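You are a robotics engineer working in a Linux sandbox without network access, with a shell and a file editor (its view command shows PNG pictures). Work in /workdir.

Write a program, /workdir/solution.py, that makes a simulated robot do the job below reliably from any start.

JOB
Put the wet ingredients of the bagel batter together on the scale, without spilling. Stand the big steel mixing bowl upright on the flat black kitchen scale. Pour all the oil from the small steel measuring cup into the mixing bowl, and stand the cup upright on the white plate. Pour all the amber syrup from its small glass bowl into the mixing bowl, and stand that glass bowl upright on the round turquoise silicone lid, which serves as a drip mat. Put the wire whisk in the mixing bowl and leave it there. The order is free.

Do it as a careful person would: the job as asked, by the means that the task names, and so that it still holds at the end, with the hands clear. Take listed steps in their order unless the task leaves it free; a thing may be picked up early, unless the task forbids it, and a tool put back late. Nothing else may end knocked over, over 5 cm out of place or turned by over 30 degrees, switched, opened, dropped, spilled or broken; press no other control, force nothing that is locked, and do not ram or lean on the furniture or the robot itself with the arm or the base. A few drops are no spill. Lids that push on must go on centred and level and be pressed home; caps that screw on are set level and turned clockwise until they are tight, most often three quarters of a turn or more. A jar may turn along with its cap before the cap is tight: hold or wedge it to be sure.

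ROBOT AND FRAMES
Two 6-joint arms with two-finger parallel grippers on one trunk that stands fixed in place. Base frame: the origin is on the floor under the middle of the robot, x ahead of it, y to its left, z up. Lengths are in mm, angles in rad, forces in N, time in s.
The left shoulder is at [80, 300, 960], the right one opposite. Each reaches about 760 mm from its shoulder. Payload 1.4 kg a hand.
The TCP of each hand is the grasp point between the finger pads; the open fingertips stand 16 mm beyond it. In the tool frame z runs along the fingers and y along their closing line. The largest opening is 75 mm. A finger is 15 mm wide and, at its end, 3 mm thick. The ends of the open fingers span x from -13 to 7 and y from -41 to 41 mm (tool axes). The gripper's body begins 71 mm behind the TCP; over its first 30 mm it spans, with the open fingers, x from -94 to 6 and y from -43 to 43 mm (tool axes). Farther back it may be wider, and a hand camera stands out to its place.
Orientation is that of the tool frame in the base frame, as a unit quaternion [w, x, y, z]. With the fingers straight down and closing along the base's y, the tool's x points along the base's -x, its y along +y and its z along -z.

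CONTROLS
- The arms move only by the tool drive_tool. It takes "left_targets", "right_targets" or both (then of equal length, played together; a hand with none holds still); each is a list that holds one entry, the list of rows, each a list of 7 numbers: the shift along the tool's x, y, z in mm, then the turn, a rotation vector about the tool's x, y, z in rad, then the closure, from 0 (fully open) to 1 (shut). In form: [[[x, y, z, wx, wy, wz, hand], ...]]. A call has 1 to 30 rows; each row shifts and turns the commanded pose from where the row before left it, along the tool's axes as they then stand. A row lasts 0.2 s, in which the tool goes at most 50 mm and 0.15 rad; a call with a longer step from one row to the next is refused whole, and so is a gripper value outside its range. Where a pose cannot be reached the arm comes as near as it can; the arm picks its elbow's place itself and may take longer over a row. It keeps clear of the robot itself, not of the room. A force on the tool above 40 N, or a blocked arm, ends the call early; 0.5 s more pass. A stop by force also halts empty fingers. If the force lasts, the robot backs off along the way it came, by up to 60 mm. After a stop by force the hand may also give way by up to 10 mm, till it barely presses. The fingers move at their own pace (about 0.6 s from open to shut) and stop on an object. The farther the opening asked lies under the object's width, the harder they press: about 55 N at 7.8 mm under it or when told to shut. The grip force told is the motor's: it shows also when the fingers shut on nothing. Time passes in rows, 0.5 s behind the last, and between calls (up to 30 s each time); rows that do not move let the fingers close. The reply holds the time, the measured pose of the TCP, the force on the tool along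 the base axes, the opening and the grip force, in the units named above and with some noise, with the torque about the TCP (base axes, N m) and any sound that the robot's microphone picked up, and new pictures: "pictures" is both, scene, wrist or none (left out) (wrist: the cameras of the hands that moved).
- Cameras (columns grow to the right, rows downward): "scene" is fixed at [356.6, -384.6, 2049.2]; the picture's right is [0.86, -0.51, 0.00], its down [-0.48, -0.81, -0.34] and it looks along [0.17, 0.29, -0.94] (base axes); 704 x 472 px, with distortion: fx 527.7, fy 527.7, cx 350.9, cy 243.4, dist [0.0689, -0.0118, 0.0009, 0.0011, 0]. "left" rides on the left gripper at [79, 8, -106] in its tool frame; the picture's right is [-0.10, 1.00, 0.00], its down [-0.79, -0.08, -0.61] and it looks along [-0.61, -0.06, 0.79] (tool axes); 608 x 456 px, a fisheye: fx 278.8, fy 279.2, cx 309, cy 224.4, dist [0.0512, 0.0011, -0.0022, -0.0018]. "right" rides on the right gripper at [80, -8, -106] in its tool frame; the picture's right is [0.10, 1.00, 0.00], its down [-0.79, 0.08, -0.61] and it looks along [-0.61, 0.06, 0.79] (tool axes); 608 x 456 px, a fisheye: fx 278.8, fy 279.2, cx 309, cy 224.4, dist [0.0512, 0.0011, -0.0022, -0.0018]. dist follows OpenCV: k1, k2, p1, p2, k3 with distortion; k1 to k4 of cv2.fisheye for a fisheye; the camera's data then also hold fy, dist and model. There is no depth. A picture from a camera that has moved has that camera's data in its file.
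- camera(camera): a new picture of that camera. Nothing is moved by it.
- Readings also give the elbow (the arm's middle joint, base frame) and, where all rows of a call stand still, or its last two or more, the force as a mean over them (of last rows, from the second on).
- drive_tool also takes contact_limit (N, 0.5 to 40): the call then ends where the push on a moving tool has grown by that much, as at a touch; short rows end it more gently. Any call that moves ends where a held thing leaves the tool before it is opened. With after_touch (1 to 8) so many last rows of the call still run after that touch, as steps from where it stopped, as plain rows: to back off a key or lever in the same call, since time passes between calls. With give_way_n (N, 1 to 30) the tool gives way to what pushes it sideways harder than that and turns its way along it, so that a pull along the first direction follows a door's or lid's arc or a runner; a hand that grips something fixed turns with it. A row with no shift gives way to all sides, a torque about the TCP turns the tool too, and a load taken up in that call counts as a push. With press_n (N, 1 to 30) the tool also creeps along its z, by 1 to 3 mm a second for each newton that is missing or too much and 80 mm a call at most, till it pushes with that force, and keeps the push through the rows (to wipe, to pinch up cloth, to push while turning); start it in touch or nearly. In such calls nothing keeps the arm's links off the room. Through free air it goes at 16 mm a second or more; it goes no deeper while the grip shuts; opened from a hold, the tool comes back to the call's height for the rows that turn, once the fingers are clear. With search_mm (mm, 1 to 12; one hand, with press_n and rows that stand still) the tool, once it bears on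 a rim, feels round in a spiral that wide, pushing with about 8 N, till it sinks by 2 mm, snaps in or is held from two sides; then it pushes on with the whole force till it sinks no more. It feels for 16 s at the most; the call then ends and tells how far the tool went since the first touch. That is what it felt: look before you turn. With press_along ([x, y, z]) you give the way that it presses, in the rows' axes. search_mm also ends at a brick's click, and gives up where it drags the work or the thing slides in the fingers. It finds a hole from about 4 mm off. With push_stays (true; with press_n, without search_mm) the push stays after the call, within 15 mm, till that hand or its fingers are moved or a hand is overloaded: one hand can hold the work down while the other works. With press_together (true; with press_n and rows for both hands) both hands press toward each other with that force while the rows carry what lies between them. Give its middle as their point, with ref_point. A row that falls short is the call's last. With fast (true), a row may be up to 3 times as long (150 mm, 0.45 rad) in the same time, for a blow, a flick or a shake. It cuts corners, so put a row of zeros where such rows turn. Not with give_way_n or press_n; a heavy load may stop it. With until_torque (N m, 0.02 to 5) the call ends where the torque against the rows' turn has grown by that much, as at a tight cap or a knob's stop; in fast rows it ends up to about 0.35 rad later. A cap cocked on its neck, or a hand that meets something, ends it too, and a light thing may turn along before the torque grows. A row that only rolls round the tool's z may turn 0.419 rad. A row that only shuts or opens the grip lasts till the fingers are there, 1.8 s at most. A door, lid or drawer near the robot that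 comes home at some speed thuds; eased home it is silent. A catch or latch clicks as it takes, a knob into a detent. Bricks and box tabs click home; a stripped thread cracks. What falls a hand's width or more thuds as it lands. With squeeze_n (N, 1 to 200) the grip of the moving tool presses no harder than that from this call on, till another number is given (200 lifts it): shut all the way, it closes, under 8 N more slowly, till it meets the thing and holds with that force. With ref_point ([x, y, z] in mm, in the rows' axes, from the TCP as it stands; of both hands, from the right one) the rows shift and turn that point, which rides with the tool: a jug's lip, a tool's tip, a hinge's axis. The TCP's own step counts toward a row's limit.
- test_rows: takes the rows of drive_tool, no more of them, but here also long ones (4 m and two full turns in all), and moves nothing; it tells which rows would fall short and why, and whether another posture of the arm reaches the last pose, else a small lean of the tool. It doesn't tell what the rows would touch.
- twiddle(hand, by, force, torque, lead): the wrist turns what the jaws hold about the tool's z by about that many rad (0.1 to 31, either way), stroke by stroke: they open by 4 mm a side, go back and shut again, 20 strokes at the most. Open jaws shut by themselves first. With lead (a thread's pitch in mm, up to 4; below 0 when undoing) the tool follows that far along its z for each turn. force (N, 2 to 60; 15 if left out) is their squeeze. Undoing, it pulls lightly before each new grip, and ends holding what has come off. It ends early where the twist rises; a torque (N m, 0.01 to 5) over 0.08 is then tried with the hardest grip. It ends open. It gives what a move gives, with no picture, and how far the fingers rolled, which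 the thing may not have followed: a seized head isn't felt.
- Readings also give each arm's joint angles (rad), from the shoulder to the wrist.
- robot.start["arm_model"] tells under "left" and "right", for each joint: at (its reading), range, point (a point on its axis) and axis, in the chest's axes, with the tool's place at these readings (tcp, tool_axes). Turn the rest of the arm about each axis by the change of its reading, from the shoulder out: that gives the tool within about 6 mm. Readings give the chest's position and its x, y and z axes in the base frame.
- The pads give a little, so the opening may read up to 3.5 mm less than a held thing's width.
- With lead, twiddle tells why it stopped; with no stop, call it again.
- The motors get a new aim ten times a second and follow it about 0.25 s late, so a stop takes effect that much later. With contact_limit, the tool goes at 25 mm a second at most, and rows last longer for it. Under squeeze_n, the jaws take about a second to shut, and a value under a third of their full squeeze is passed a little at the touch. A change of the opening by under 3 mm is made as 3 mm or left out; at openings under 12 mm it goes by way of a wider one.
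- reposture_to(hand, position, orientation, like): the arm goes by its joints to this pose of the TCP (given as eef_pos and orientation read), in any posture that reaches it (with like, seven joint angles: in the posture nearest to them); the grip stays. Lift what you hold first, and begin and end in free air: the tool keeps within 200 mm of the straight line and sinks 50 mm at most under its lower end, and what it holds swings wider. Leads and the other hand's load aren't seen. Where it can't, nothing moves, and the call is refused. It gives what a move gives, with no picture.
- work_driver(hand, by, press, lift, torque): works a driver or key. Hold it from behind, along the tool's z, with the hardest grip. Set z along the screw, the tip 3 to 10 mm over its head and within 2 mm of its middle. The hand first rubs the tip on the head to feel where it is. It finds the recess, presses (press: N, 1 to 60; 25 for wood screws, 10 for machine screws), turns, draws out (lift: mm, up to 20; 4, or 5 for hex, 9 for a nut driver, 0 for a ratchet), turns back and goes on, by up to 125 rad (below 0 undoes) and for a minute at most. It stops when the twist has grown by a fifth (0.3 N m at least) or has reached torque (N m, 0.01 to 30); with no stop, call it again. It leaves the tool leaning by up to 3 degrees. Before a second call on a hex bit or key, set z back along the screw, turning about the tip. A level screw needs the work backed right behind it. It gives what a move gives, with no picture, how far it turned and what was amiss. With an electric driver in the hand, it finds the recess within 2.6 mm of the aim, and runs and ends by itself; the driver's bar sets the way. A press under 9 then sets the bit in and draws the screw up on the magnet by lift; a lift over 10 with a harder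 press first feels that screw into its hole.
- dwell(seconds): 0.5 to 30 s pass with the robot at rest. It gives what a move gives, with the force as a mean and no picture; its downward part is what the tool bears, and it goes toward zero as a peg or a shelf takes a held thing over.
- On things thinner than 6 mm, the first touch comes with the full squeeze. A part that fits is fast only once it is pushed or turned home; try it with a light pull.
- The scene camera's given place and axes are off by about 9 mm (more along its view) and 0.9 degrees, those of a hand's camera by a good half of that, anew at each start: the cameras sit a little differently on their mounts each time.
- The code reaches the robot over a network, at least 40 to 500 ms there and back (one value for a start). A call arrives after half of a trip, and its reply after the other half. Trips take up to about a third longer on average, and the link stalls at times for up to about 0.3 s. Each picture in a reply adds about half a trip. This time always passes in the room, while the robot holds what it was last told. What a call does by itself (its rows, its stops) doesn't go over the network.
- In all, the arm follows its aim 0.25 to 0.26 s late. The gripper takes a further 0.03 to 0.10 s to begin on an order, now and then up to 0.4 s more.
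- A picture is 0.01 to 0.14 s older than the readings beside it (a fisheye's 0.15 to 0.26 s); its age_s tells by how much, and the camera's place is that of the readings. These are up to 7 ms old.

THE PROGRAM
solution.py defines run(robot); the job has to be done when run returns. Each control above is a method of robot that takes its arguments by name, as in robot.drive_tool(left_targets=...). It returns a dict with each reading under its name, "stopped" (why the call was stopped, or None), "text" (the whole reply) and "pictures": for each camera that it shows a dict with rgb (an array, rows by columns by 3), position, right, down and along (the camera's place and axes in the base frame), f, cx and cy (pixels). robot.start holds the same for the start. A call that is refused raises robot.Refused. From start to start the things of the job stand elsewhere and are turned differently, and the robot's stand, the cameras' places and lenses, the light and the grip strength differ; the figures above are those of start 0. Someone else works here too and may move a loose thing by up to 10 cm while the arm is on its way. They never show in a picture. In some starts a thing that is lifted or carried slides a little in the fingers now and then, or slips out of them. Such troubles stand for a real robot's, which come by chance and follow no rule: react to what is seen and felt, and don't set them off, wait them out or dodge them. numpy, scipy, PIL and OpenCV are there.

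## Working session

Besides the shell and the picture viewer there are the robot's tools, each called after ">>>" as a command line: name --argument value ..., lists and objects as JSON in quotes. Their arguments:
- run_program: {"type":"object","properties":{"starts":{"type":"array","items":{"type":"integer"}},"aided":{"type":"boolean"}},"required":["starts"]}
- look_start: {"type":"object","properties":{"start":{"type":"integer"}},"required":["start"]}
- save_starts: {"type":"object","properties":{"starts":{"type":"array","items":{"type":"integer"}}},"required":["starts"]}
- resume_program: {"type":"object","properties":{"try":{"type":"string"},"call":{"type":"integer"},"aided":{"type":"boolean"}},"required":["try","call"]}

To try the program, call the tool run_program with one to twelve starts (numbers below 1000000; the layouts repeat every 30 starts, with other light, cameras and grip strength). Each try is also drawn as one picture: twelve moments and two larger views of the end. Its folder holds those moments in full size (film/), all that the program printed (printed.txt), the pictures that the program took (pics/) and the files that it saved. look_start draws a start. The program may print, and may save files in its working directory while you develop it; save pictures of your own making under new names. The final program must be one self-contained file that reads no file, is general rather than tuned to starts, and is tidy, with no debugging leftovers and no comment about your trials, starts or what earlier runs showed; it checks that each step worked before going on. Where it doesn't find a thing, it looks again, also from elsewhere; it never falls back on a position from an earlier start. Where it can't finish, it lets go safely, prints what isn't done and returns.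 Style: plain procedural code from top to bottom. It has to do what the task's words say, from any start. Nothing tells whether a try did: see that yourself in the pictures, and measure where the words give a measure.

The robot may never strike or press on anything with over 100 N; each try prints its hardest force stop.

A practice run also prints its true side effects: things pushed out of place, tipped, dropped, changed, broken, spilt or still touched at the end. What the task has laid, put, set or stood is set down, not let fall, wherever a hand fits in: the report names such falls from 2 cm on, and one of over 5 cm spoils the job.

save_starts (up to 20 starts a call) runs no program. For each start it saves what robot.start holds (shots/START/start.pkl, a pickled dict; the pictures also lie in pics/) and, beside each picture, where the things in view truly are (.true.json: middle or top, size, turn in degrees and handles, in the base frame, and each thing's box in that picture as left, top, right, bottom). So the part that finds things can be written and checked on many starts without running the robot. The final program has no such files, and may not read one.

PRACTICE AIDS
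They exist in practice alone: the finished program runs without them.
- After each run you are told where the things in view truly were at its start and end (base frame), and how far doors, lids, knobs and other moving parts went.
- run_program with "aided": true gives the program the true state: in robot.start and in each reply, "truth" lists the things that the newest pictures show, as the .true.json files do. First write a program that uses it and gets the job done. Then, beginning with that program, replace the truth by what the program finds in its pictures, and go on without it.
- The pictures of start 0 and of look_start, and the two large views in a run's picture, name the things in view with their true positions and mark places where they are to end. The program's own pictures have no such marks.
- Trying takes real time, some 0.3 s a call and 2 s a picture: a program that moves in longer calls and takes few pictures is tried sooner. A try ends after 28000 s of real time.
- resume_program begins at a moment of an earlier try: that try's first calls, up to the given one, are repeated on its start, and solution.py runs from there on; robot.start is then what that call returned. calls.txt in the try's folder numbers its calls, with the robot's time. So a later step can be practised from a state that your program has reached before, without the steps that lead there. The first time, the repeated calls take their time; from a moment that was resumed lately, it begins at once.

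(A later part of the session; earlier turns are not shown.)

```bash
cd /workdir; cat src/d_cam.py src/e_scene.py
```

```text
# ---------------------------------------------------------------- pictures and outlines
# A view is a picture's dict with "axes" (right, down and along as columns) and "lab" added.

RIM = {"bowl": (124.8, 124.0, 4.2, 1.2), "cup": (37.2, 50.6, 1.8, 1.4), "glass": (40.3, 48.5, 1.7, 1.5),
       "lid": (53.0, 16.0, 4.0, 4.0), "plate": (97.0, 18.0, 2.5, 2.0)}  # radius, height, half width, half depth
FLANK = {"bowl": np.array([[76, 19], [100, 45], [114, 75], [120.5, 110]]),
         "cup": np.array([[35.0, 4], [36.2, 46]]),
         "glass": np.array([[23, 2], [31, 10], [36, 19], [39, 29], [40.5, 43]])}
ARC = 6  # points in a piece of outline


def view_of(picture):
    axes = np.array([picture["right"], picture["down"], picture["along"]], float).T
    lab = cv2.cvtColor(cv2.GaussianBlur(np.asarray(picture["rgb"], np.float32) / 255, (0, 0), 0.6), cv2.COLOR_RGB2Lab)
    shown = np.pad(np.ones(np.subtract(lab.shape[:2], 6), np.float32), 3)
    return dict(picture, position=np.array(picture["position"], float), axes=turn(turn_of(axes)), lab=lab, shown=shown)


def scene_view(bot):
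    """A new picture of the scene camera, with the arms marked as not shown."""
    view = view_of(bot["robot"].camera(camera="scene")["pictures"]["scene"])
    view["position"] += bot["scene shift"]
    for arm in bot["arms"]:
        fingers = placed(finger_balls(grip_width(bot, arm)), *hand_pose(bot, arm))
        for middles, radii in (arm_balls(arm, joints(bot, arm)), fingers):
            sizes = (radii + 14) * view["f"] / norm(middles - view["position"])
            for spot, size in zip(pixels(view, middles), sizes):
                cv2.circle(view["shown"], (int(spot[0]), int(spot[1])), int(size), 0, -1)
    return view


def hand_view(bot, arm):
    """A new picture of a hand's camera at rest, placed where that camera truly is."""
    set_opening(bot, arm, arm["opening"], 1, pictures="wrist")
    view, tool = view_of(bot["readings"]["pictures"][arm["name"]]), hand_pose(bot, arm)
    at, axes = hold_of(arm_chain(arm, joints(bot, arm))[5:], (view["position"], view["axes"]))
    view["position"], view["axes"] = thing_pose((at + arm["mount"], axes), tool)
    hide_fingers(view, tool, grip_width(bot, arm))
    return view


def hide_fingers(view, tool, width):
    finger = np.array([[4, 0, 16], [4, 4, 16], [5, 6, 4], [9, 13, -28], [9, 22, -45], [-40, 0, -36], [-80, 0, -60.0]])
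    body = grid([-90, 6], [-45, 45], [-100, -50]).T
    for corners in ((finger + [0, width / 2, 0]) * [1, -1, 1], finger + [0, width / 2, 0], body):
        cv2.fillConvexPoly(view["shown"], cv2.convexHull(np.int32(pixels(view, tool[0] + corners @ tool[1].T))), 0)


def pixels(view, points):
    """Where points of the base frame show in the picture."""
    x, y, z = np.moveaxis((points - view["position"]) @ view["axes"], -1, 0)
    k = view["dist"]
    if view["model"] == "fisheye":
        radial = np.hypot(x, y) + 1e-9
        angle = np.arctan2(radial, z)
        scale = angle * np.polyval([*k[3::-1], 1], angle**2) / radial
        u, v = x * scale, y * scale
    else:
        x, y = x / z, y / z
        square = x * x + y * y
        scale = np.polyval([k[4], k[1], k[0], 1], np.minimum(square, 2)) + 2 * (k[2] * y + k[3] * x)
        u, v = x * scale + k[3] * square, y * scale + k[2] * square
    return np.stack([view["cx"] + view["f"] * u, view["cy"] + view["fy"] * v], -1)


def read_at(image, spots):
    """The image's values at pixel places; zero outside of it."""
    flat = np.nan_to_num(spots.reshape(-1, 2), nan=-9).astype(np.float32)
    padded = np.pad(flat, ((0, -len(flat) % 512), (0, 0))).reshape(-1, 512, 2)
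    values = cv2.remap(image, padded, None, cv2.INTER_LINEAR)
    return values.reshape((-1,) + image.shape[2:])[:len(flat)].reshape(spots.shape[:-1] + image.shape[2:])


def straight_arcs(corners, pieces):
    """Arcs along the line between two corners (... x 2 x 3)."""
    share = np.linspace(0, 1, pieces * ARC).reshape(pieces, ARC, 1)
    return corners[..., None, :1, :] * (1 - share) + corners[..., None, 1:, :] * share


def outline(name, eye):
    """Arcs of a thing's outline in its own frame, for each eye (eyes x arcs x points x 3); NaN where hidden."""
    if name == "scale":
        sides = np.array([[[-98, 84, 16], [98, 84, 16]], [[109, -73, 16], [109, 73, 16.0]]])
        return straight_arcs(np.vstack([sides, sides * [-1, -1, 1]]), 3).reshape(1, -1, ARC, 3)
    radius, height, width, depth = RIM[name]
    facing, eyes = heading_of(eye)[:, None, None], eye[:, None, None]
    beside = name != "glass" and eye[0, 2] < 1.3 * height
    sweep = np.arccos(min(radius / norm(eye[0, :2]), 0.9)) if beside else np.pi
    outward = level(facing + sweep * np.linspace(-1, 1, 12 * ARC, endpoint=False).reshape(12, ARC))
    rim = radius * outward + height * UP
    aside = unit(np.cross(np.cross(UP, outward), rim - eyes))
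    reach = aside * [width, width, depth]
    aside = reach * [width, width, depth] / norm(reach)[..., None] + aside * short_of(norm(reach), norm(rim - eyes) / 480)[..., None]
    if name not in FLANK or eye[0, 2] > 600:
        return np.concatenate([rim - aside] + [rim + aside] * (name in FLANK), 1)

    def past_rim(points):
        """How far from the middle the lines of sight cross the rim's plane."""
        share = (height - points[..., 2:]) / np.maximum(eyes[..., 2:] - points[..., 2:], 1)
        return norm((points + share * (eyes - points)) * FLAT)[..., None]

    z = np.linspace(FLANK[name][0, 1], FLANK[name][-1, 1], 3 * ARC)
    r = np.interp(z, FLANK[name][:, 1], FLANK[name][:, 0])
    graze = (r - np.gradient(r, z) * (z - eye[:, 2:])) / norm(eye[:, :2])[:, None]
    graze = np.arccos(np.where(np.abs(graze) < 1, graze, np.nan))
    flanks = np.concatenate([r[:, None] * level(facing[:, 0] + side * graze) + z[:, None] * UP for side in (1, -1)], 1)
    flanks = flanks.reshape(-1, 6, ARC, 3)
    arcs = [rim - aside, rim + aside, np.where(past_rim(flanks) > radius, flanks, np.nan)]
    if name == "bowl" and not beside:
        floor = 54.5 * outward + 9 * UP
        arcs.append(np.where(past_rim(floor) < radius - width, floor, np.nan))
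    return np.concatenate(arcs, 1)


def slopes_of(view, blur):
    """How steeply the colour changes to the right and downward, with slow changes of the light taken out."""
    band = cv2.GaussianBlur(view["lab"], (0, 0), blur) - 0.6 * cv2.GaussianBlur(view["lab"], (0, 0), 2 * blur + 1.5)
    band *= np.float32([1.3, 1.95, 1.95]) * np.float32(blur + 1)
    return [cv2.Sobel(band, cv2.CV_32F, *order, scale=1 / 8) for order in ((1, 0), (0, 1))]


def in_picture(view, spots):
    return (read_at(view["shown"], spots) > 0.99).all(-1)


def edge_strength(view, slopes, arcs):
    """How clearly and evenly the picture changes across each arc, from 0 to 1."""
    spots = pixels(view, arcs)
    tangent = unit(np.gradient(spots, axis=-2)).astype(np.float32)
    across, down = (read_at(slope, spots) for slope in slopes)
    over = across * tangent[..., 1:] - down * tangent[..., :1]
    along = across * tangent[..., :1] + down * tangent[..., 1:]
    signal = norm(over.mean(-2))
    noise = np.sqrt((over.var(-2) + (along**2).mean(-2)).sum(-1))
    return np.where(in_picture(view, spots), signal / (signal + noise + 3), 0.2)


def fit_pose(view, name, guess, spread, pivot=None):
    """The pose that fits a thing's outline best near a guess, and how well it does (0 to 1).

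    The spread tells how far it may be shifted along the guess's axes (mm), and turned about
    these axes through the pivot (degrees).
    """
    spread, pivot = np.array(spread, float) * [1, 1, 1, DEG, DEG, DEG], guess[0] if pivot is None else pivot

    def pose(x):
        swing = turn(x[..., 3:] * spread[3:] @ guess[1].T)
        return pivot + apply(swing, guess[0] - pivot) + x[..., :3] * spread[:3] @ guess[1].T, swing @ guess[1]

    def arcs(x):
        at, axes = pose(x)
        return outline(name, apply(inverse(axes), view["position"] - at)) @ inverse(axes)[:, None] + at[:, None, None]

    def fitted(start, blur, share, count):
        slopes = slopes_of(view, blur)
        return search(lambda x: 0.006 * (x**2).sum(-1) - edge_strength(view, slopes, arcs(x)).mean(-1),
                      start, share * (spread > 0), 12, count)

    stages = [(blur, 1.0, 700) for blur in (2.5, 1.6, 1.0)] if view["model"] == "fisheye" else [(1.0, 1.0, 100)]
    best = min((fitted(fitted(np.zeros(6), *stage)[0], 0.7, 0.3, 200) for stage in stages), key=lambda fit: fit[1])[0]
    shown = in_picture(view, pixels(view, arcs(best[None])))
    strength = edge_strength(view, slopes_of(view, 0.7), arcs(best[None]))
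    return pose(best), strength[shown].sum() / max(shown.sum(), 0.4 * shown.size)


def fit_handle(view, guess, leeway):
    """The whisk's pose, most likely within the leeway of a guess, and how well it fits: its handle shows streaks, stone does not."""
    cells = np.stack(np.meshgrid(np.arange(-190, 190, 1.5), np.arange(-130, 130, 1.5), [0.0], indexing="ij"), -1)[:, :, 0]
    best = guess, 0
    for yaw in np.arange(-24, 25, 2) * DEG:
        axes = about(2, yaw) @ guess[1]
        points = guess[0] + guess[1] @ WHISK_HANDLE + cells @ axes.T
        spots = pixels(view, points + 5 * UP)
        free = cv2.erode(np.float32(read_at(view["shown"], spots) > 0.99), np.ones((7, 5)))
        light = np.log(read_at(view["lab"], spots)[..., 0] + 10)
        along, across = (cv2.blur(np.abs(cv2.Sobel(light, -1, *order)), (3, 5)) for order in ((0, 1), (1, 0)))
        streak = free * (across - along) / (across + along + 0.1)
        strip = cv2.blur(streak, (7, 73))
        beside = np.maximum(np.roll(strip, 13, 1), np.roll(strip, -13, 1)).clip(0)
        behind = np.roll(cv2.blur(streak, (11, 13)), 47, 0)
        score = cv2.blur(streak, (11, 73)) - 0.5 * beside - 0.2 * behind - 0.15 * (norm(cells) > 1.5 * leeway)
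        score *= points[..., 0] > COUNTER_EDGE + 15
        if score.max() > best[1]:
            best = (points.reshape(-1, 3)[score.argmax()] - axes @ WHISK_HANDLE, axes), score.max()
    return best


def calibrate_mount(bot, arm):
    """Find from the open fingers in its picture how far a hand's camera sits off its given place."""
    back = np.linspace(1, 44, 3 * ARC).reshape(3, ARC)
    outer = np.stack([4 + 0.1 * back, np.interp(back, [0, 12, 44], [3.95, 5.1, 11.2]), 16 - back], -1)
    inner = np.stack([0.5 - 0.75 * back, 0 * back - 0.7, 16 - back], -1)
    best = 0
    for posture in (PARKED, PARKED - [0, 0, 0, 0.5, 0, 0], PARKED + [0.7, 0, 0, 0, 0, 0]):
        follow(bot, arm, posture)
        view, (position, axes) = hand_view(bot, arm), hand_pose(bot, arm)
        view["shown"][3:-3, 3:-3] = 1
        finger = np.vstack([outer, inner]) + [0, grip_width(bot, arm) / 2, 0]
        edges, slopes = np.vstack([finger, finger * [1, -1, 1]]), slopes_of(view, 1.0)
        shift, cost = search(lambda x: -edge_strength(view, slopes, position + (edges + x[:, None, None]) @ axes.T).mean(-1),
                             np.zeros(3), np.full(3, 6), 12, 400)
        if -cost > best:
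            best, arm["mount"] = -cost, arm["mount"] - shift
        if best > 0.65:
            break
    follow(bot, arm, PARKED)


# ---------------------------------------------------------------- finding things from above

CELL = 3.0
MAP = np.stack(np.meshgrid(np.arange(300, 930, CELL), np.arange(-850, 850, CELL), [0.0], indexing="ij"), -1)[:, :, 0]
PATTERN = {  # cue, its height, the band that shows it, the band around it that does not
    "bowl": ("steel", 122, (92, 116), (122, 140)), "scale": ("dark", 16, (-90, -5), (5, 18)),
    "plate": ("white", 16, (0, 92), (106, 118)), "lid": ("teal", 18, (0, 50), (62, 72)),
    "glass": ("amber", 17, (0, 27), (38, 50)), "cup": ("olive", 18, (0, 24), (45, 56)),
}
LEAST_MATCH = {"bowl": 0.45, "scale": 0.45, "plate": 0.45, "lid": 0.7, "glass": 0.5, "cup": 0.6, "whisk": 0.65}
CLEAR_OUTLINE = 0.33


def ramp(value, low, high):
    return np.clip((value - low) / (high - low), 0, 1)


def cues_of(view):
    """Images of how well each pixel matches a kind of surface, judged against the counter."""
    stone = pixels(view, MAP[40:180:2, 160:400:2] + COUNTER * UP)
    stone = stone[read_at(view["shown"], stone) > 0.99]
    base = np.median(read_at(view["lab"], stone), axis=0)
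    light = view["lab"][..., 0] / base[0]
    a, b = (view["lab"][..., i] - base[i] * light for i in (1, 2))
    rough = np.sqrt(cv2.GaussianBlur((light - cv2.GaussianBlur(light, (0, 0), 1.5))**2, (0, 0), 1.5))
    smooth = ramp(rough / np.median(read_at(rough, stone)), 0.7, 0.35)
    dark = ramp(light, 0.85, 0.6)
    cues = {"dark": dark, "steel": np.maximum(dark, smooth) if view["model"] == "fisheye" else dark,
            "white": smooth * ramp(light, 1.0, 1.12), "teal": ramp(-a - 0.3 * b, 4, 11),
            "amber": ramp(b, 32, 48), "olive": ramp(b - 1.5 * a, 5, 13) * ramp(b, 48, 38),
            "grey": ramp(np.hypot(a, b), 16, 10), "stone": 1 - smooth, "light": light}
    return {name: cue.astype(np.float32) for name, cue in cues.items()}


def free_cells(view, things, height):
    """Cells of the map at this height which neither the arms nor the things hide."""
    free = cv2.erode(read_at(view["shown"], pixels(view, MAP + height * UP)), np.ones((3, 3))) > 0.99
    for name, (at, axes) in things.items():
        top = at[2] + HEIGHT[name]
        if top > height and name != "whisk":
            share = (view["position"][2] - top) / (view["position"][2] - height)
            local = (view["position"] * (1 - share) + MAP * share - at) * FLAT @ axes + UP * (HEIGHT[name] - 1)
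            free &= norm(local[..., :2]) > RADIUS[name] + 2 if name != "scale" else distance_to(name, local) > 2
    return free


def best_cell(scores, near, farthest):
    """Middle, index and score of the best cell of a stack of maps, on the counter or near a place."""
    allowed = (MAP[..., 0] > COUNTER_EDGE - 10) & (MAP[..., 0] < farthest)
    if near is not None:
        allowed &= norm((MAP - near) * FLAT) < 220
    scores = np.where(allowed, scores, -1)
    index, row, column = np.unravel_index(scores.argmax(), scores.shape)
    return MAP[row, column], index, scores.max()


def mean_over(image, cells):
    """For each cell of a map, the mean over a pattern of cells around it."""
    return cv2.filter2D(np.float32(image), -1, np.float32(cells / cells.sum()))


def pattern_cells(yaw):
    steps = np.arange(-66, 67) * CELL
    return np.stack(np.meshgrid(steps, steps, indexing="ij"), -1) @ about(2, yaw)[:2, :2]


def find_by_surface(view, cues, name, others, near):
    """A thing's rough pose and how well it matches, by a patch of its colour and size."""
    cue, height, *bands = PATTERN[name]
    floor = COUNTER if near is None else near[2]
    free = free_cells(view, others, floor + height)
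    image = free * read_at(cues[cue], pixels(view, MAP + (floor + height) * UP))
    yaws, scores = np.arange(-30, 31, 6) * DEG if name == "scale" else np.zeros(1), []
    for yaw in yaws:
        out = box_distance(np.abs(pattern_cells(yaw)) - SCALE_HALF) if name == "scale" else norm(pattern_cells(yaw))
        parts = [(out >= low) & (out < high) for low, high in bands]
        inside, around = (mean_over(image, part) / (0.3 + 0.7 * mean_over(free, part)) for part in parts)
        scores.append(inside - around)
    at, index, score = best_cell(np.array(scores), near, BACK_ROW - 10)
    return (at + floor * UP, about(2, yaws[index])), score


def find_whisk(view, cues, others, near):
    """The whisk's handle is a bright, even bar on speckled stone; its wires streak on from one end."""
    light, grey = (read_at(cues[cue], pixels(view, MAP + (COUNTER + 14) * UP)) for cue in ("light", "grey"))
    free = free_cells(view, others, COUNTER + 14)
    bright = grey * ramp(100 * light / (cv2.medianBlur(np.uint8(np.clip(100 * light, 0, 255)), 21) + 1.0), 1.0, 1.2)
    slope = np.stack([cv2.Sobel(light, -1, 0, 1), cv2.Sobel(light, -1, 1, 0)], -1)
    slope /= np.median(norm(slope[40:180][free[40:180]]))
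    yaws, scores = np.arange(0, 180, 3) * DEG, []
    for yaw in yaws:
        lengthwise, crosswise = np.moveaxis(np.abs(slope @ about(2, yaw)[:2, :2]), -1, 0)
        bar = np.where(free, bright + ramp(lengthwise, 0.7, 0.1), 0.8)
        streak = free * grey * (crosswise - lengthwise) / (crosswise + lengthwise + 0.5)
        along, across = np.moveaxis(pattern_cells(yaw), -1, 0)
        middle, short = np.abs(across) < 4.5, np.abs(along) < 56
        left, right = (mean_over(bar, short & (np.abs(across - aside) < 6)) for aside in (19, -19))
        ends = mean_over(bar, middle & (np.abs(np.abs(along) - 69) < 7))
        handle = 0.5 * mean_over(bar, middle & short) - 0.4 * np.maximum(left, right) - 0.1 * ends
        for way in (1, -1):
            wires = mean_over(streak, np.abs(across) < np.interp(way * along, [64, 170, 198], [6, 28, 20], 0, 0))
            scores.append(handle + 2 * np.minimum(wires, 0.17))
    at, index, score = best_cell(np.array(scores), near, 720)
    yaw = yaws[index // 2] + np.pi * (index % 2)
    return (at + 78 * level(yaw) + (COUNTER + WHISK_HEIGHT) * UP, about(2, yaw) @ about(1, -WHISK_SLOPE)), score


def find_by_rim(view, name, things):
    """An emptied vessel shows no colour, so its rim is sought; away from its last place it has to be clearer."""
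    last, axes = things[name]
    cells = MAP[(norm((MAP - last) * FLAT) < 130) & (MAP[..., 0] < max(BACK_ROW - 20, last[0] + 10))]
    at = standing(things, name, (cells, axes))[0]
    rim = at[:, None, None] + outline(name, view["position"] - last[None])
    clarity = edge_strength(view, slopes_of(view, 1.0), rim).mean(-1) - 0.08 * ramp(norm(at - last), 12, 40)
    return (at[clarity.argmax()], axes), clarity.max()


def find_spot(view, things):
    """The nearest bare stone where the mixing bowl is out of the arm's way to the glass and the lid, or None."""
    base = min(BASES.values(), key=lambda base: norm(things["lid"][0] - base))
    cells = MAP + COUNTER * UP
    stone = read_at(cues_of(view)["stone"] * view["shown"], pixels(view, cells))
    stone[norm(cells - things["bowl"][0]) < 150] = 1
    good = (mean_over(stone, norm(pattern_cells(0)) < 100) > 0.8) & (MAP[..., 0] > COUNTER_EDGE + 110) & (norm(cells - base) < 600)
    for name, (at, axes) in without(things, "bowl").items():
        good &= distance_to(name, (cells - at) @ axes) > 120
        if name in ("glass", "lid"):
            good &= np.abs((cells - base) @ np.cross(UP, unit((at - base) * FLAT))) > 200
    return min(cells[good], key=lambda cell: norm(cell - things["bowl"][0]), default=None)


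def find_bar(view, hub, edge, shifts):
    """The heading in which a bar with this edge stands out from a hub, and how clearly it shows."""
    yaws, shifts = grid(np.arange(0, 360, 2) * DEG, shifts)
    arcs = straight_arcs(np.array([edge, np.multiply(edge, [1, -1, 1])]), 3).reshape(-1, ARC, 3)
    arcs = (arcs + shifts[:, None, None, None] * [0, 1, 0]) @ inverse(about(2, yaws))[:, None]
    strength = edge_strength(view, slopes_of(view, 0.7), hub + arcs).mean(-1)
    return yaws[strength.argmax()], strength.max()


def leaning_whisk(bowl, heading, roll=0.0):
    """The whisk's pose with its wires on the mixing bowl's floor and its handle on the rim."""
    axes = about(2, heading) @ about(1, WHISK_LEAN) @ about(0, roll)
    return bowl + 32 * level(heading) + 32 * UP - axes @ WHISK_BALLOON, axes


def find(bot, view, cues, name):
    """A thing's pose in a view from above, or None if it does not show."""
    things = bot["things"]
    held = {arm["holds"]: thing_pose(arm["hold"], hand_pose(bot, arm)) for arm in bot["arms"] if arm["holds"]}
    others, near = without({**things, **held}, name), things[name][0] if name in things else None
    if name == "whisk":
        if near is not None and near[2] > COUNTER + 40 and "bowl" in things and view["model"] != "fisheye":
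            heading, clarity = find_bar(view, things["bowl"][0], [[72, 9, 108], [158, 9, 163]], np.arange(-18, 19, 6))
            if clarity > CLEAR_OUTLINE:
                return leaning_whisk(things["bowl"][0], heading + np.pi)
        pose, match = find_whisk(view, cues, others, near if near is not None and near[2] < COUNTER + 40 else None)
        return pose if match > LEAST_MATCH[name] else None
    pose, match = find_by_surface(view, cues, name, others, near)
    if match > LEAST_MATCH[name]:
        bot["emptied"].discard(name)
    elif name in bot["emptied"] and name in things:
        pose, clarity = find_by_rim(view, name, things)
        if clarity < CLEAR_OUTLINE:
            return None
    else:
        return None
    at, axes = fit_pose(view, name, standing(things, name, pose), (6, 6, 0, 0, 0, 3 * (name == "scale")))[0]
    return at, about(2, find_bar(view, at, [[50, 8, 50], [118, 9, 50]], [0])[0]) if name == "cup" else axes
```

```bash
cd /workdir; cat src/f_plan.py; cat dev/dbg.py; cat dev/show.sh dev/mk.sh; cat dev/lib.py
```

```text
# ---------------------------------------------------------------- planning grips, rests and pours

WALL = {"bowl": (123.0, 21 * DEG, 26), "cup": (36.5, 2 * DEG, 13), "glass": (39.5, 7 * DEG, 13)}  # radius, flare, depth
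OPENING = {"bowl": 62.0, "cup": 46.0, "glass": 48.0, "whisk": 56.0}
BEARABLE_LEAN = {"bowl": 2 * DEG, "cup": 5 * DEG, "glass": 8 * DEG}
POUR_TILTS = {"cup": (33, 54, 76, 97, 118, 18), "glass": (42, 61, 80, 99, 118, 18)}  # degrees; nothing flows before the first
POUR_RADIUS = 90.0
RISES = (0, 35, 75)


def pinch(name, thing, side, x):
    """Tool poses that pinch a vessel's wall, the holds that come of it, and how awkward they are.

    The fingers run along the wall, one way or the other by `side`. x holds the heading from the
    pinch to the vessel's middle, the fingers' dip, and their lean, twist and shift against the wall.
    """
    radius, flare, depth = WALL[name]
    heading, dip, lean, twist, shift = np.moveaxis(x[..., :5], -1, 0)
    inward, cos, sin = level(heading), np.cos(dip)[..., None], np.sin(dip)[..., None]
    down, along = inward * np.sin(flare) - UP * np.cos(flare), side * np.cross(inward, UP)
    ahead, under = cos * along + sin * down, cos * down - sin * along
    axes = np.stack([under, np.cross(ahead, under), ahead], -1)
    pivot = thing[0] + UP * HEIGHT[name] - radius * inward + depth / 3 * down
    lever = depth * (2 / 3 * down + 0.45 * along * cos / np.maximum(sin, 0.3)) - 16 * ahead
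    swing = about(2, twist) @ turn(side * along * lean[..., None])
    pose = pivot + apply(swing, lever + 30 * shift[..., None] * axes[..., 1]), swing @ axes
    awkward = (lean**2 + twist**2) / BEARABLE_LEAN[name]**2 + (dip / DEG - 33)**2 / 36 + 36 * shift**2
    return pose, hold_of((pivot + lever, axes), thing), awkward


def handle_grip(name, thing, side, x):
    """As pinch, for the whisk's handle; x holds the fingers' slant along it and their roll about it."""
    slant, roll = x[..., 0], x[..., 1]
    axes = thing[1] @ about(0, roll) @ about(1, slant) @ np.diag([-side, side, -1.0])
    pose = thing[0] + thing[1] @ WHISK_GRIP - 6 * axes[..., 2], axes
    return pose, hold_of(pose, thing), (slant / DEG / 12)**2 + (roll / DEG / 5)**2


def grip_of(name, thing, side, x):
    return (handle_grip if name == "whisk" else pinch)(name, thing, side, x)


def sinking_cost(arm, things, name, pose, front=None):
    """What speaks against tool poses that are reached from above; the light mixing bowl gets a wide berth."""
    q, cost = strain(arm, pose, things, front, 24, RISES)
    if name == "bowl":
        return cost
    balls = arm_balls(arm, np.stack([raised(arm, q, rise) for rise in RISES]))
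    return cost + 4 * short_of(gap(*balls, {"bowl": things["bowl"]}, False).min(0), 26 if name == "whisk" else 16)


def grip_cost(arm, things, name, pose):
    """What speaks against these tool poses for a grip; the fingers need play on their way down."""
    fingers, radii = placed(finger_balls(OPENING[name]), *pose)
    room = gap(fingers, radii, without(things, name), counter=name != "whisk")
    cost = sinking_cost(arm, things, name, pose) + 4 * short_of(room, 5) + 0.5 * short_of(room, 15)
    if name == "whisk":
        return cost
    play = gap(fingers + np.arange(0, 36, 7)[:, None, None, None] * UP, radii, {name: things[name]}, False).min(0)
    return cost + 4 * short_of(play, 7) + 0.7 * short_of(play, 12)


def rest_of(name, things, y):
    """Poses of a thing in its place and their awkwardness; y holds its heading, then its shift and tilt, or the whisk's roll."""
    if name == "whisk":
        return leaning_whisk(things["bowl"][0], y[..., 0], y[..., 1]), (y[..., 1] / DEG / 25)**2
    shift, tilt = (np.concatenate([part, 0 * part[..., :1]], -1) for part in (60 * y[..., 1:3], 0.3 * y[..., 3:5]))
    rest = seat_of(things, name) + shift, turn(tilt) @ about(2, y[..., 0])
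    return rest, (norm(shift) / 4)**2 + (norm(tilt) / DEG / 2)**2


def drawn_back(pose):
    """Tool poses with the fingers drawn off the whisk; lifted straight up, they might scoop its handle."""
    return pose[0] - 65 * pose[1][..., 2], pose[1]


def rest_cost(arm, things, name, hold, y):
    rest, awkward = rest_of(name, things, y)
    poses = [holding_pose(hold, *rest)]
    poses += [drawn_back(poses[0])] * (name == "whisk")
    cost = sum(sinking_cost(arm, without(things, name), name, pose, finger_balls(OPENING[name])) for pose in poses)
    room = gap(*placed(shell_balls(name), *rest), without(things, name, TARGET[name]), False)
    return cost + awkward + 4 * short_of(room, 6) + 0.3 * short_of(room, 30)


def plan_grip(things, name, arm, side, guess=None):
    """The parameters and the cost of the best grip from which the thing can also be put in its place."""
    def cost(x):
        pose, hold, awkward = grip_of(name, things[name], side, x)
        stray = 0 if guess is None else 60 * ((x - guess)[:, :5]**2).sum(-1)
        return awkward + stray + grip_cost(arm, things, name, pose) + rest_cost(arm, things, name, hold, x[:, 5:])

    if guess is not None:
        return search(cost, guess, np.full(10, 0.06))
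    facing = heading_of(things[name][0] - arm["base"]) + side * np.pi / 2
    first, second = ([0], [0]) if name == "whisk" else (facing + np.array([-0.8, -0.4, 0, 0.4]) * side, [0.55])
    starts = grid(first, second, [0], [0], [0], np.arange(0, 6.2, 0.3), [0], [0], [0], [0]).T
    return search(cost, starts, np.full(10, 0.2), 18, 300)


def choose_grip(arms, things, name):
    """Cost, arm, side and parameters of the best grip. A vessel has to pour from it, best of all inward."""
    options = [(250, None, None, None)]
    for arm, side in itertools.product(arms, (1, -1)):
        if max(norm(things[place][0] - arm["base"]) for place in (name, TARGET[name])) < 900:
            x, cost = plan_grip(things, name, arm, side)
            if name in POUR_TILTS and cost < options[0][0]:
                off = plan_pour(without(things, name), dict(arm, holds=name, hold=grip_of(name, things[name], side, x)[1]))[1]
                cost += 5 * (side != arm["side"]) + short_of(45, off) + 50 * short_of(POUR_RADIUS - 5, off)
            options.append((cost + norm(things[name][0] - arm["base"]) / 100, arm, side, x))
    return min(options, key=lambda option: option[0])


def plan_rest(things, arm, guess=None):
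    """Parameters and joint angles that put the held thing in its place."""
    name, hold = arm["holds"], arm["hold"]
    starts = grid(np.arange(0, 6.2, 0.15), [0], [0], [0], [0]).T if guess is None else guess
    y = search(lambda y: rest_cost(arm, things, name, hold, y) + (0 if guess is None else 60 * ((y - guess)**2).sum(-1)),
               starts, np.full(5, 0.15 if guess is None else 0.05))[0]
    return y, solve_arm(arm, *holding_pose(hold, *rest_of(name, things, y)[0]))[0]


def plan_aloft(things, arm, pose, height):
    """Joint angles that hold a thing upright so high above a pose, or nearer by if that is too far."""
    def lifted(y):
        goal = pose[0] + height * UP + y[..., 1:] * [100, 100, height], about(2, y[..., 0]) @ pose[1]
        q, cost = strain(arm, holding_pose(arm["hold"], *goal), things, finger_balls(12))
        return q, cost + 4 * short_of(gap(*placed(shell_balls(arm["holds"]), *goal), things, False), min(height, 15))

    y = search(lambda y: lifted(y)[1] + 15 * (y**2).sum(-1) + 100 * short_of(y[:, 3], 0), np.zeros(4), np.full(4, 0.4))[0]
    return lifted(y)[0]


def plan_look(things, arm, name, spot, distance, steepness, near):
    """Joint angles near the given ones from which the hand's camera has a free view of a thing at a spot."""
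    front, banking = front_balls(arm), tool_pose(arm, near)[1][2, 1]
    aside = -0.25 * np.sign(arm["hold"][0][1]) if arm["holds"] else 0
    shares, in_the_way = np.linspace(0.1, 0.8, 12), without(things, name, "scale", "whisk")

    def cost(q):
        position, axes = tool_pose(arm, q)
        eye = position + axes @ [80, 0, -106]
        sight = spot - eye
        x, y, z = apply(inverse(axes), unit(sight)).T
        aim = (np.arctan2(-x, z) / DEG - 19)**2 / 9 + ((y - aside) / 0.15)**2 + ((axes[:, 2, 1] - banking) / 0.08)**2
        slant = short_of(np.arcsin(-unit(sight)[:, 2]) / DEG, steepness)**2 / 4
        blocked = short_of(gap(eye[:, None] + shares[:, None] * sight[:, None], 12 + 40 * shares, in_the_way, False), 0)
        return (4 * strain(arm, (position, axes), things, front, 40)[1] + aim + slant + 2 * blocked
                + ((norm(sight) - distance) / 20)**2 + (norm((q - near) * LEVERS) / 80)**2)

    return search(cost, near, np.full(6, 0.3), 16, 240)[0]


def plan_pour(things, arm):
    """Joint angles that tip the held vessel ever farther, and how far its lip strays from the mixing bowl's middle."""
    name, hold, bowl, front = arm["holds"], arm["hold"], things["bowl"][0], front_balls(arm)
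    away = heading_of(hold[1].T @ hold[0])

    def tipped(tilt, plan):
        """A plan holds the lip's place on the rim, the heading of the pour and the lip's position."""
        axes = about(2, plan[..., 1]) @ about(1, tilt * DEG) @ about(2, -plan[..., 0])
        lip = RADIUS[name] * level(plan[..., 0]) + HEIGHT[name] * UP
        pose = holding_pose(hold, plan[..., 2:] - apply(axes, lip), axes)
        q, cost = strain(arm, pose, things, front, 30)
        return q, cost + 0.3 * short_of(placed(front, *pose)[0][..., 2].min(-1), bowl[2] + HEIGHT["bowl"] + 22)

    def cost(plan):
        off = norm((plan[:, 2:] + 12 * level(plan[:, 1]) - bowl) * FLAT)
        change = (((plan - before) / [0.1, 0.1, 12, 12, 12])**2).sum(-1)
        return (4 * tipped(tilt, plan)[1] + 40 * short_of(1.0, np.abs(plan[:, 0] - away))
                + (off / (12 if tilt > 30 else 40))**2 + 0.15 * plan[:, 4] + (1 if plans else 0.1) * change)

    plans = {}
    for tilt in POUR_TILTS[name]:
        facing = heading_of(bowl - arm["base"]) + away - heading_of(hold[1][2])
        before = plans[min(plans, key=lambda other: abs(other - tilt))] if plans else np.r_[away, facing, bowl + 180 * UP]
        plans[tilt] = search(cost, before, [0.3, 0.3, 30, 30, 20], 16, 240)[0]
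    stops = np.array([tipped(tilt, plans[tilt])[0] for tilt in sorted(plans)])
    off = max(norm((plan[2:] - bowl) * FLAT) for tilt, plan in plans.items() if tilt > 30)
    return stops, off if room_around(arm, stops, things, front).min() > 4 else np.inf


# ======== debug layer
np.set_printoptions(precision=1,suppress=True,linewidth=200)
LOG=[]; BOT=[None]; TRUTH={}
def _now(): return BOT[0]['readings']['time'] if BOT[0] else 0
_OUT=[None]
def _say(*a):
    if _OUT[0] is None: _OUT[0]=open('dbg.txt','w')
    print(f'[{_now():5.1f}]',*a,file=_OUT[0],flush=True)
def _moved(raw):
    held=[a['holds'] for a in BOT[0]['arms']] if BOT[0] else []
    for n,p in true_things(raw).items():
        o=TRUTH.get('T',{}).get(n)
        if o is not None and n not in held and norm(p[0]-o[0])>4: _say('  ** TRUE MOVE',n,(p[0]-o[0]).round(),'to',p[0].round(),_tiltof(raw,n))
def _tiltof(raw,name):
    for t in raw:
        if NAMES.get(t['name'])==name: return {k:v for k,v in t.items() if k not in('name','box','size','handles','centre','top')}
class _Robot:
    def __init__(s,r): s.r=r; s.start=r.start; s.Refused=r.Refused; s.n=0
    def __getattr__(s,n):
        def f(**k):
            o=getattr(s.r,n)(**k); s.n+=1
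            if o.get('truth') and o.get('pictures'):
                _moved(o['truth']); TRUTH['raw']=o['truth']; TRUTH['T']=dict(TRUTH.get('T',{}),**true_things(o['truth']))
            if o.get('stopped'): _say('STOPPED',n,o['stopped'])
            return o
        return f
def _wrap(name,before=None,after=None):
    f=globals()[name]
    def g(*a,**k):
        b=before(*a,**k) if before else None
        o=f(*a,**k)
        if after: after(o,b,*a,**k)
        return o
    globals()[name]=g
def _err(name,pose):
    T=TRUTH.get('T',{})
    return (pose[0]-T[name][0]).round() if name in T else ''
def _tilt(name):
    for t in TRUTH.get('raw',[]):
        if NAMES.get(t['name'])==name: return {k:v for k,v in t.items() if k not in('name','box','size','handles','centre','top')}
LAST={}
def _pack(v): return dict({k:x for k,x in v.items() if k!='lab'},shown=np.packbits(v['shown']>0))
def _fit(o,b,view,name,guess,spread,pivot=None,samples=0):
    LAST['score']=o[1]
    if view['model']=='fisheye':
        LOG.append({'kind':'fit','t':_now(),'view':_pack(view),'name':name,'guess':guess,'spread':spread,'pivot':pivot,'pose':o[0],'score':o[1],'truth':TRUTH.get('T')})
_wrap('fit_pose',after=_fit)
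def _sv(o,b,bot):
    LOG.append({'kind':'scene','t':_now(),'view':_pack(o),'things':dict(bot['things']),'arms':[dict(a) for a in bot['arms']],'readings':{k:v for k,v in bot['readings'].items() if k not in('pictures',)},'truth':TRUTH.get('T')})
_wrap('scene_view',after=_sv)
_wrap('find_by_surface',after=lambda o,b,*a:LAST.update(match=o[1]))
_wrap('find_by_rim',after=lambda o,b,*a:_say('    rim',round(o[1],2)))
_wrap('find_whisk',after=lambda o,b,*a:LAST.update(match=o[1]))
def _find(o,b,bot,view,cues,name):
    old=bot['things'].get(name)
    _say('  find',view['model'][:4],name,f"match {LAST['match']:.2f}",'NONE' if o is None else f"edge {LAST.get('score',0):.2f} at {o[0].round()} err {_err(name,o)} moved {'' if old is None else (o[0]-old[0]).round()}")
_wrap('find',after=_find)
def _sight(o,b,bot,arm,name,*a):
    _say('  sight',name,f"{LAST['score']:.2f} shift",(bot['things'][name][0]-b).round(),'skew',turn_of(arm['skew'])/DEG,f"sag {arm['sag']:.1f}",'err',_err(name,bot['things'][name]))
_wrap('sight',before=lambda bot,arm,name,*a:bot['things'][name][0],after=_sight)
def _fh(o,b,view,guess,*a):
    T=TRUTH.get('T',{}).get('whisk'); g=lambda p:p[0]+p[1]@WHISK_GRIP
    _say('  handle',f"{o[1]:.2f} shift",((g(o[0])-g(guess))@guess[1])[:2].round(),'err',((g(o[0])-g(T))@T[1])[:2].round() if T else '')
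    LOG.append({'kind':'handle','t':_now(),'view':_pack(view),'name':'whisk','guess':guess,'pose':o[0],'score':o[1],'truth':TRUTH.get('T')})
_wrap('fit_handle',after=_fh)
_wrap('find_bar',after=lambda o,b,v,hub,edge,sh:len(sh)>1 and _say('    leaning',round(o[1],2)))
def _mh(o,b,bot,arm):
    if arm['holds']=='whisk': return
    p=thing_pose(arm['hold'],hand_pose(bot,arm)); p0=thing_pose(b,hand_pose(bot,arm))
    _say('  hold',arm['holds'],f"{LAST['score']:.2f} w {grip_width(bot,arm)} d {grip_depth(arm):.0f} change",(arm['hold'][0]-b[0]).round(),(turn_of(arm['hold'][1]@b[1].T)/DEG).round(),'err before',_err(arm['holds'],p0),'after',_err(arm['holds'],p),f"tilt {tilt_of(p0[1])/DEG:.0f}->{tilt_of(p[1])/DEG:.0f}",_tilt(arm['holds']))
_wrap('measure_hold',before=lambda bot,arm:arm['hold'],after=_mh)
_wrap('choose_grip',after=lambda o,b,arms,things,name:_say('GRIP',name,round(o[0],1),*([o[1]['name'],o[2],(o[3][:4]/DEG).round()] if o[1] else [])))
_wrap('make_way',after=lambda o,b,bot:'spot' in bot['things'] and _say('SPOT',bot['things']['spot'][0]))
_wrap('new_bot',after=lambda o,b,r:BOT.__setitem__(0,o))
_wrap('calibrate_mount',after=lambda o,b,bot,arm:_say('mount',arm['name'],arm['mount']))
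def _settle(o,b,bot,arm,goal,*a):
    p,w=hand_pose(bot,arm),tool_pose(arm,goal)
    _say('  settle',bot['robot'].n-b,'calls, off',(p[0]-w[0]),f"{norm(turn_of(p[1].T@w[1]))/DEG:.1f} deg")
_wrap('settle',before=lambda bot,*a:bot['robot'].n,after=_settle)
_wrap('lower',before=lambda bot,*a:bot['robot'].n,after=lambda o,b,bot,arm,h,*a:_say('  lower',bot['robot'].n-b,f"calls, left {hand_pose(bot,arm)[0][2]-h:.1f} lag {hand_pose(bot,arm)[0][2]-tool_pose(arm,arm['aim'])[0][2]:.1f}"))
def _anchor(bot,arm,q):
    if q is not PARKED: _say('  ANCHOR aim',(arm['aim']/DEG).round(),'read',(q/DEG).round(),bot['readings']['text'][:900])
_wrap('anchor',before=_anchor)
_wrap('check_place',before=lambda bot,name:_say('  CHECK',name))
_wrap('let_go',before=lambda bot,arm:_say('  width',grip_width(bot,arm)))
for _n in ('take','pour','put','let_go','park','look_from_hands'):
    _wrap(_n,before=(lambda n:lambda bot,*a:_say(n.upper(),*[x if isinstance(x,str) else x['name'] for x in a],'call',bot['robot'].n))(_n))
_print=print
def print(*a,**k):
    if not k: _say('PRINT',*a); _print(f'[{_now():.0f}]',*a)
    else: _print(*a,**k)
_run=run
def run(robot):
    try: _run(_Robot(robot))
    finally: pickle.dump(LOG,open('log.pkl','wb'))
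_wrap('plan_pour',after=lambda o,b,things,arm:arm is not None and any(arm is a for a in BOT[0]['arms']) and _say('  pour plan off',round(o[1])))
#!/bin/bash
# show.sh RUN START [from] [to]
grep -a "^\[" /workdir/runs/$(printf %03d $1)_start$2/dbg.txt | cut -c1-185 | awk -v a=${3:-0} -v b=${4:-9999} '/^\[/{t=substr($0,2,index($0,"]")-2)+0} t>=a&&t<=b' | awk '/CHECK/{c=1;next} /find/{if(c||/NONE/)print; c=0; next} / rim /{next} {print}' | grep -v "PARK\|mount" | sed "s/'foot_top_z'//; s/err before/eb/"
#!/bin/bash
# mk.sh final | mk.sh [extra files]
cd /workdir
if [ "$1" = final ]; then cat src/*.py > solution.py; else cat src/*.py dev/world.py dev/dbg.py "$@" > solution.py; fi
python3 -m py_compile solution.py && wc -l solution.py
import glob,sys,os,time
for f in sorted(glob.glob('/workdir/src/*.py')): exec(compile(open(f).read(),f,'exec'))
exec(open('/workdir/dev/world.py').read())
np.set_printoptions(precision=1,suppress=True,linewidth=170)
def logs(run,s="*"): return pickle.load(open(glob.glob(f"/workdir/runs/{run:03d}_start{s}/log.pkl")[0],"rb"))
def unpack(v):
    w=view_of(v); return dict(v,lab=w['lab'],shown=np.unpackbits(v['shown'])[:w['shown'].size].reshape(w['shown'].shape).astype(np.float32))
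def start(s): return pickle.load(open(f'/workdir/shots/{s}/start.pkl','rb'))
def canvas(view,k=1): return cv2.resize(np.ascontiguousarray(view['rgb'][...,::-1]),None,fx=k,fy=k,interpolation=cv2.INTER_CUBIC)
def dots(im,view,P,col,k=1):
    for u,v in pixels(view,P).reshape(-1,2):
        if abs(u)<3000 and abs(v)<3000: cv2.circle(im,(int(round((u+.5)*k-.5)),int(round((v+.5)*k-.5))),0 if k==1 else 1,col,-1)
def ring(at,r,z,n=90): return at+UP*z+r*level(np.linspace(0,2*np.pi,n,endpoint=False))
def montage(ims,n,out='/workdir/dev/m0.png'):
    ims=list(ims)
    while len(ims)%n: ims.append(np.zeros_like(ims[0]))
    cv2.imwrite(out,np.vstack([np.hstack(ims[i:i+n]) for i in range(0,len(ims),n)]))
def label(im,t): im=np.ascontiguousarray(im); cv2.putText(im,t,(4,14),0,0.5,(0,0,255),1); return im
```

```bash
cd /workdir; dev/show.sh 35 46 | tail -60; cat dev/t50.py; ls dev
```

```text
[566.8] POUR left call 184
[566.8]   pour plan off 15
[566.8] STOPPED drive_tool stopped in row 7 (left hand): the held thing left the tool; the commanded pose is now the measured one
[575.3]   ANCHOR aim [ 19.  34.  41.  45. 111.  -2.] read [  4.  40.  36.  53. 111.  12.] time: 575.3
[576.2] PRINT Setback: the left arm did not get through
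[576.2] LET_GO left call 187
[576.2]   width 0.0
[585.2]   ** TRUE MOVE cup [-21.  11. -53.] to [645. 321. 910.] {'yaw': -8.0, 'tilt': 0, : [910.0, 962.0]}
[585.2] TAKE cup call 192
[585.2] GRIP cup 9.9 left -1 [-51.  38.   1.   4.]
[608.6]   find radi cup match 1.00 edge 0.45 at [646. 319. 910.] err [ 1. -2.  0.] moved [ 0. -1.  0.]
[610.0]   sight cup 0.50 shift [-1. -3.  0.] skew [ 0.8 -3.3  0.3] sag -3.8 err [-0. -4.  0.]
[618.1]   settle 1 calls, off [-1.   0.   0.2] 0.3 deg
[618.1]   find radi cup match 0.85 edge 0.41 at [645. 318. 910.] err [-0. -3.  0.] moved [-0.  1.  0.]
[619.6]   sight cup 0.47 shift [1. 3. 0.] skew [ 0.8 -2.9  0.3] sag -8.6 err [ 1. -1.  0.]
[627.2]   settle 3 calls, off [-0.  -0.7 -1.4] 0.3 deg
[632.2]   lower 4 calls, left -0.9 lag 2.8
[637.9]   hold cup 0.53 w 5.3 d 13 change [-3.  0.  4.] [ 0.  0. -1.] eb [6. 3. 2.] after [9. 7. 1.] tilt 2->1 {'yaw': -21.0, 'tilt': 1, : [965.0, 1020.0]}
[637.9] POUR left call 210
[637.9]   pour plan off 15
[651.1]   settle 1 calls, off [-0.3  1.7  2.2] 0.1 deg
[651.1]   find radi bowl match 0.61 edge 0.62 at [639.  77. 928.] err [ 1. -8.  0.] moved [-2. -6.  0.]
[683.6] PUT left call 220
[690.1]   find radi plate match 0.88 edge 0.69 at [484. 415. 910.] err [-8. -1.  0.] moved [0. 0. 0.]
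[691.6]   sight plate 0.62 shift [13.  0.  0.] skew [ 0.2 -3.5  1. ] sag -5.8 err [ 5. -1.  0.]
[693.9]   hold cup 0.53 w 5.0 d 12 change [-1.  2.  6.] [-2.  0.  2.] eb [ 6. -4. -6.] after [  9.  -1. -10.] tilt 14->13 {'yaw': -26.0, 'tilt': 11, : [1000.0, 1078.
[703.2]   settle 1 calls, off [-1.5  0.3  2.6] 0.3 deg
[703.2]   find radi plate match 0.72 edge 0.75 at [497. 415. 910.] err [ 5. -1.  0.] moved [0. 0. 0.]
[704.7]   sight plate 0.49 shift [-1.  2.  0.] skew [ 1.6 -3.1 -1. ] sag -7.4 err [4. 1. 0.]
[707.4]   hold cup 0.44 w 5.0 d 6 change [ 7. -5. -1.] [ 1.  2. -2.] eb [ 10.  10. -11.] after [ 14.   4. -15.] tilt 7->9 {'yaw': 21.0, 'tilt': 10, : [958.0, 1039.0]
[713.5]   settle 2 calls, off [ 1.  -0.7 -0.9] 0.4 deg
[718.1]   lower 4 calls, left -0.2 lag -1.1
[719.7] LET_GO left call 237
[719.7]   width 5.0
[728.1]   ** TRUE MOVE cup [ -2.   9. -57.] to [489. 413. 916.] {'yaw': 19.0, 'tilt': 0, : [916.0, 968.0]}
[728.1] TAKE whisk call 242
[728.1] GRIP whisk 21.3 left -1 [18. -4. 30. 16.]
[752.9]   handle 0.45 shift [-17.  14.] err [-28.   5.]
[752.9] PRINT Setback: the whisk does not show where it was
[761.7] TAKE whisk call 249
[761.7] GRIP whisk 21.3 left -1 [18. -4. -5. 26.]
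[786.1]   handle 0.46 shift [-14.  13.] err [-26.   3.]
[786.1] PRINT Setback: the whisk does not show where it was
[795.0] TAKE whisk call 256
[795.0] GRIP whisk 21.3 left -1 [18. -4. 28. 16.]
[818.5]   handle 0.46 shift [-17.  14.] err [-28.   5.]
[818.5] PRINT Setback: the whisk does not show where it was
[827.4] TAKE whisk call 263
[827.4] GRIP whisk 21.1 left -1 [18. -4. 22. -2.]
[851.9]   handle 0.46 shift [-18.  14.] err [-27.   5.]
[851.9] PRINT Setback: the whisk does not show where it was
[860.8] TAKE whisk call 270
[860.8] GRIP whisk 21.1 left -1 [ 18.  -4.  29. -31.]
[884.6]   handle 0.47 shift [-16.  13.] err [-24.   3.]
[884.6] PRINT Setback: the whisk does not show where it was
[893.4] TAKE whisk call 277
[893.4] GRIP whisk 21.3 left -1 [18. -4. 28. 16.]
[920.3]   handle 0.45 shift [-14.  13.] err [-26.   3.]
[920.3] PRINT Setback: the whisk does not show where it was
[929.2] PRINT Not done: put the whisk in the mixing bowl
exec(open('/workdir/dev/lib.py').read())
# t50.py RUN START t0 t1 : wrist fits with guess (green) and fit (red)
run,s,t0,t1=map(int,sys.argv[1:5]); ims=[]
def draw(im,v,name,p,col,k):
    arcs=outline(name,apply(inverse(p[1]),v['position']-p[0])[None])[0]@p[1].T+p[0]
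    dots(im,v,arcs[~np.isnan(arcs).any(-1)],col,k)
for e in logs(run,s):
    if e['kind']=='fit' and t0<=e['t']<=t1:
        v=unpack(e['view']); k=2; im=canvas(v,k); draw(im,v,e['name'],e['guess'],(0,255,0),k); draw(im,v,e['name'],e['pose'],(0,0,255),k)
        c=(pixels(v,e['pose'][0]+UP*HEIGHT[e['name']]/2)*k).astype(int); x=int(np.clip(c[0]-304,0,608*k-608)); y=int(np.clip(c[1]-228,0,456*k-456))
        ims.append(label(im[y:y+456,x:x+608],f"{e['t']:.0f} {e['name']} {e['score']:.2f}"))
montage(ims[:9],min(3,len(ims)))
all.txt
base.py
dbg.py
e1.py
e2.py
e3.py
e4.py
e5.py
e6.py
e7.py
e8.py
e9.py
ed.py
ends.py
fake.py
fits.py
kin0.py
lib.py
m0.png
m1.png
m2.png
m3.png
m4.png
m5.png
m6.png
mk.sh
mont.py
o1.txt
o2.txt
reach.py
rect.py
show.py
show.sh
t1.py
t10.py
t11.py
t12.py
t13.py
t14.py
t15.py
t16.py
t17.py
t18.py
t19.py
t2.py
t20.py
t21.py
t22.py
t23.py
t24.py
t25.py
t26.py
t27.py
t28.py
t29.py
t3.py
t30.py
t31.py
t32.py
t33.py
t34.py
t35.py
t36.py
t37.py
t38.py
t39.py
t4.py
t40.py
t41.py
t42.py
t43.py
t44.py
t45.py
t46.py
t47.py
t48.py
t49.py
t5.py
t50.py
t51.py
t52.py
t53.py
t54.py
t55.py
t56.py
t57.py
t58.py
t59.py
t6.py
t60.py
t7.py
t8.py
t9.py
whisk_views.pkl
world.py
z.png
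```

```bash
cd /workdir; dev/show.sh 35 45 0 200; cat runs/035_start45/printed.txt | head -30
```

```text
[ 16.3] GRIP glass 14.8 right 1 [73. 33. 15. -0.]
[ 16.3] GRIP glass 14.3 right 1 [68. 34. 17.  2.]
[ 16.3] TAKE bowl call 12
[ 16.3] GRIP bowl 4.5 right -1 [-82.  33.  -0.   0.]
[ 61.6]   find radi bowl match 0.80 edge 0.66 at [ 509. -306.  910.] err [ 21. -19.   0.] moved [0. 0. 0.]
[ 62.9]   sight bowl 0.56 shift [-21.  29.   0.] skew [ 1.1 -0.7  1.7] sag 6.4 err [-0. 10.  0.]
[ 77.1]   settle 1 calls, off [ 0.1 -1.6  1. ] 0.5 deg
[ 77.1]   find radi bowl match 0.80 edge 0.67 at [ 492. -278.  910.] err [4. 9. 0.] moved [ 5. -1.  0.]
[ 80.6]   settle 2 calls, off [ 1.  -0.9 -1. ] 0.6 deg
[ 85.5]   lower 4 calls, left 0.9 lag 2.1
[ 91.4]   hold bowl 0.22 w 2.0 d 24 change [0. 0. 0.] [0. 0. 0.] eb [  7. -43.  84.] after [  7. -43.  84.] tilt 5->5 {'yaw': -170.0, 'tilt': 34, : [861.0, 1123.0]}
[ 91.4] PUT right call 29
[103.6] STOPPED drive_tool stopped in row 3 (right hand): the held thing left the tool; the commanded pose is now the measured one
[105.1]   ANCHOR aim [ 42.  37.  55.  28.  83. -29.] read [ 42.  36.  54.  25.  83. -29.] time: 105.1
[105.9] PRINT Setback: the right arm did not get through
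[105.9] LET_GO right call 34
[105.9]   width 0.0
[116.2]   ** TRUE MOVE bowl [ 86. 253.  -1.] to [562.   6. 928.] {'yaw': -137.0, 'tilt': 1, : [926.0, 1056.0]}
[116.2]   find radi whisk match 0.51 NONE
[116.2] LOOK_FROM_HANDS whisk call 39
[144.1] GRIP glass 9.8 right 1 [78. 35. 12. -2.]
[144.1] GRIP glass 10.3 right 1 [78. 35. 11.  0.]
[144.1] TAKE bowl call 46
[144.1] GRIP bowl 5.8 left -1 [-95.  33.   0.  -0.]
[180.8]   find radi bowl match 0.76 edge 0.69 at [567.  21. 928.] err [ 5. 15. -0.] moved [ 0. -0.  0.]
[182.1]   sight bowl 0.56 shift [-6. -9.  0.] skew [-0.7 -3.6  2.1] sag 11.7 err [-1.  7. -0.]
[195.7]   settle 1 calls, off [ 0.5 -0.6 -0.7] 0.2 deg
[195.7]   find radi bowl match 0.75 edge 0.67 at [562.   8. 928.] err [-0.  2. -0.] moved [ 0. -5.  0.]
[199.2]   settle 2 calls, off [ 0.9  0.9 -0.3] 0.1 deg
[106] Setback: the right arm did not get through
[645] All four steps are done.
```

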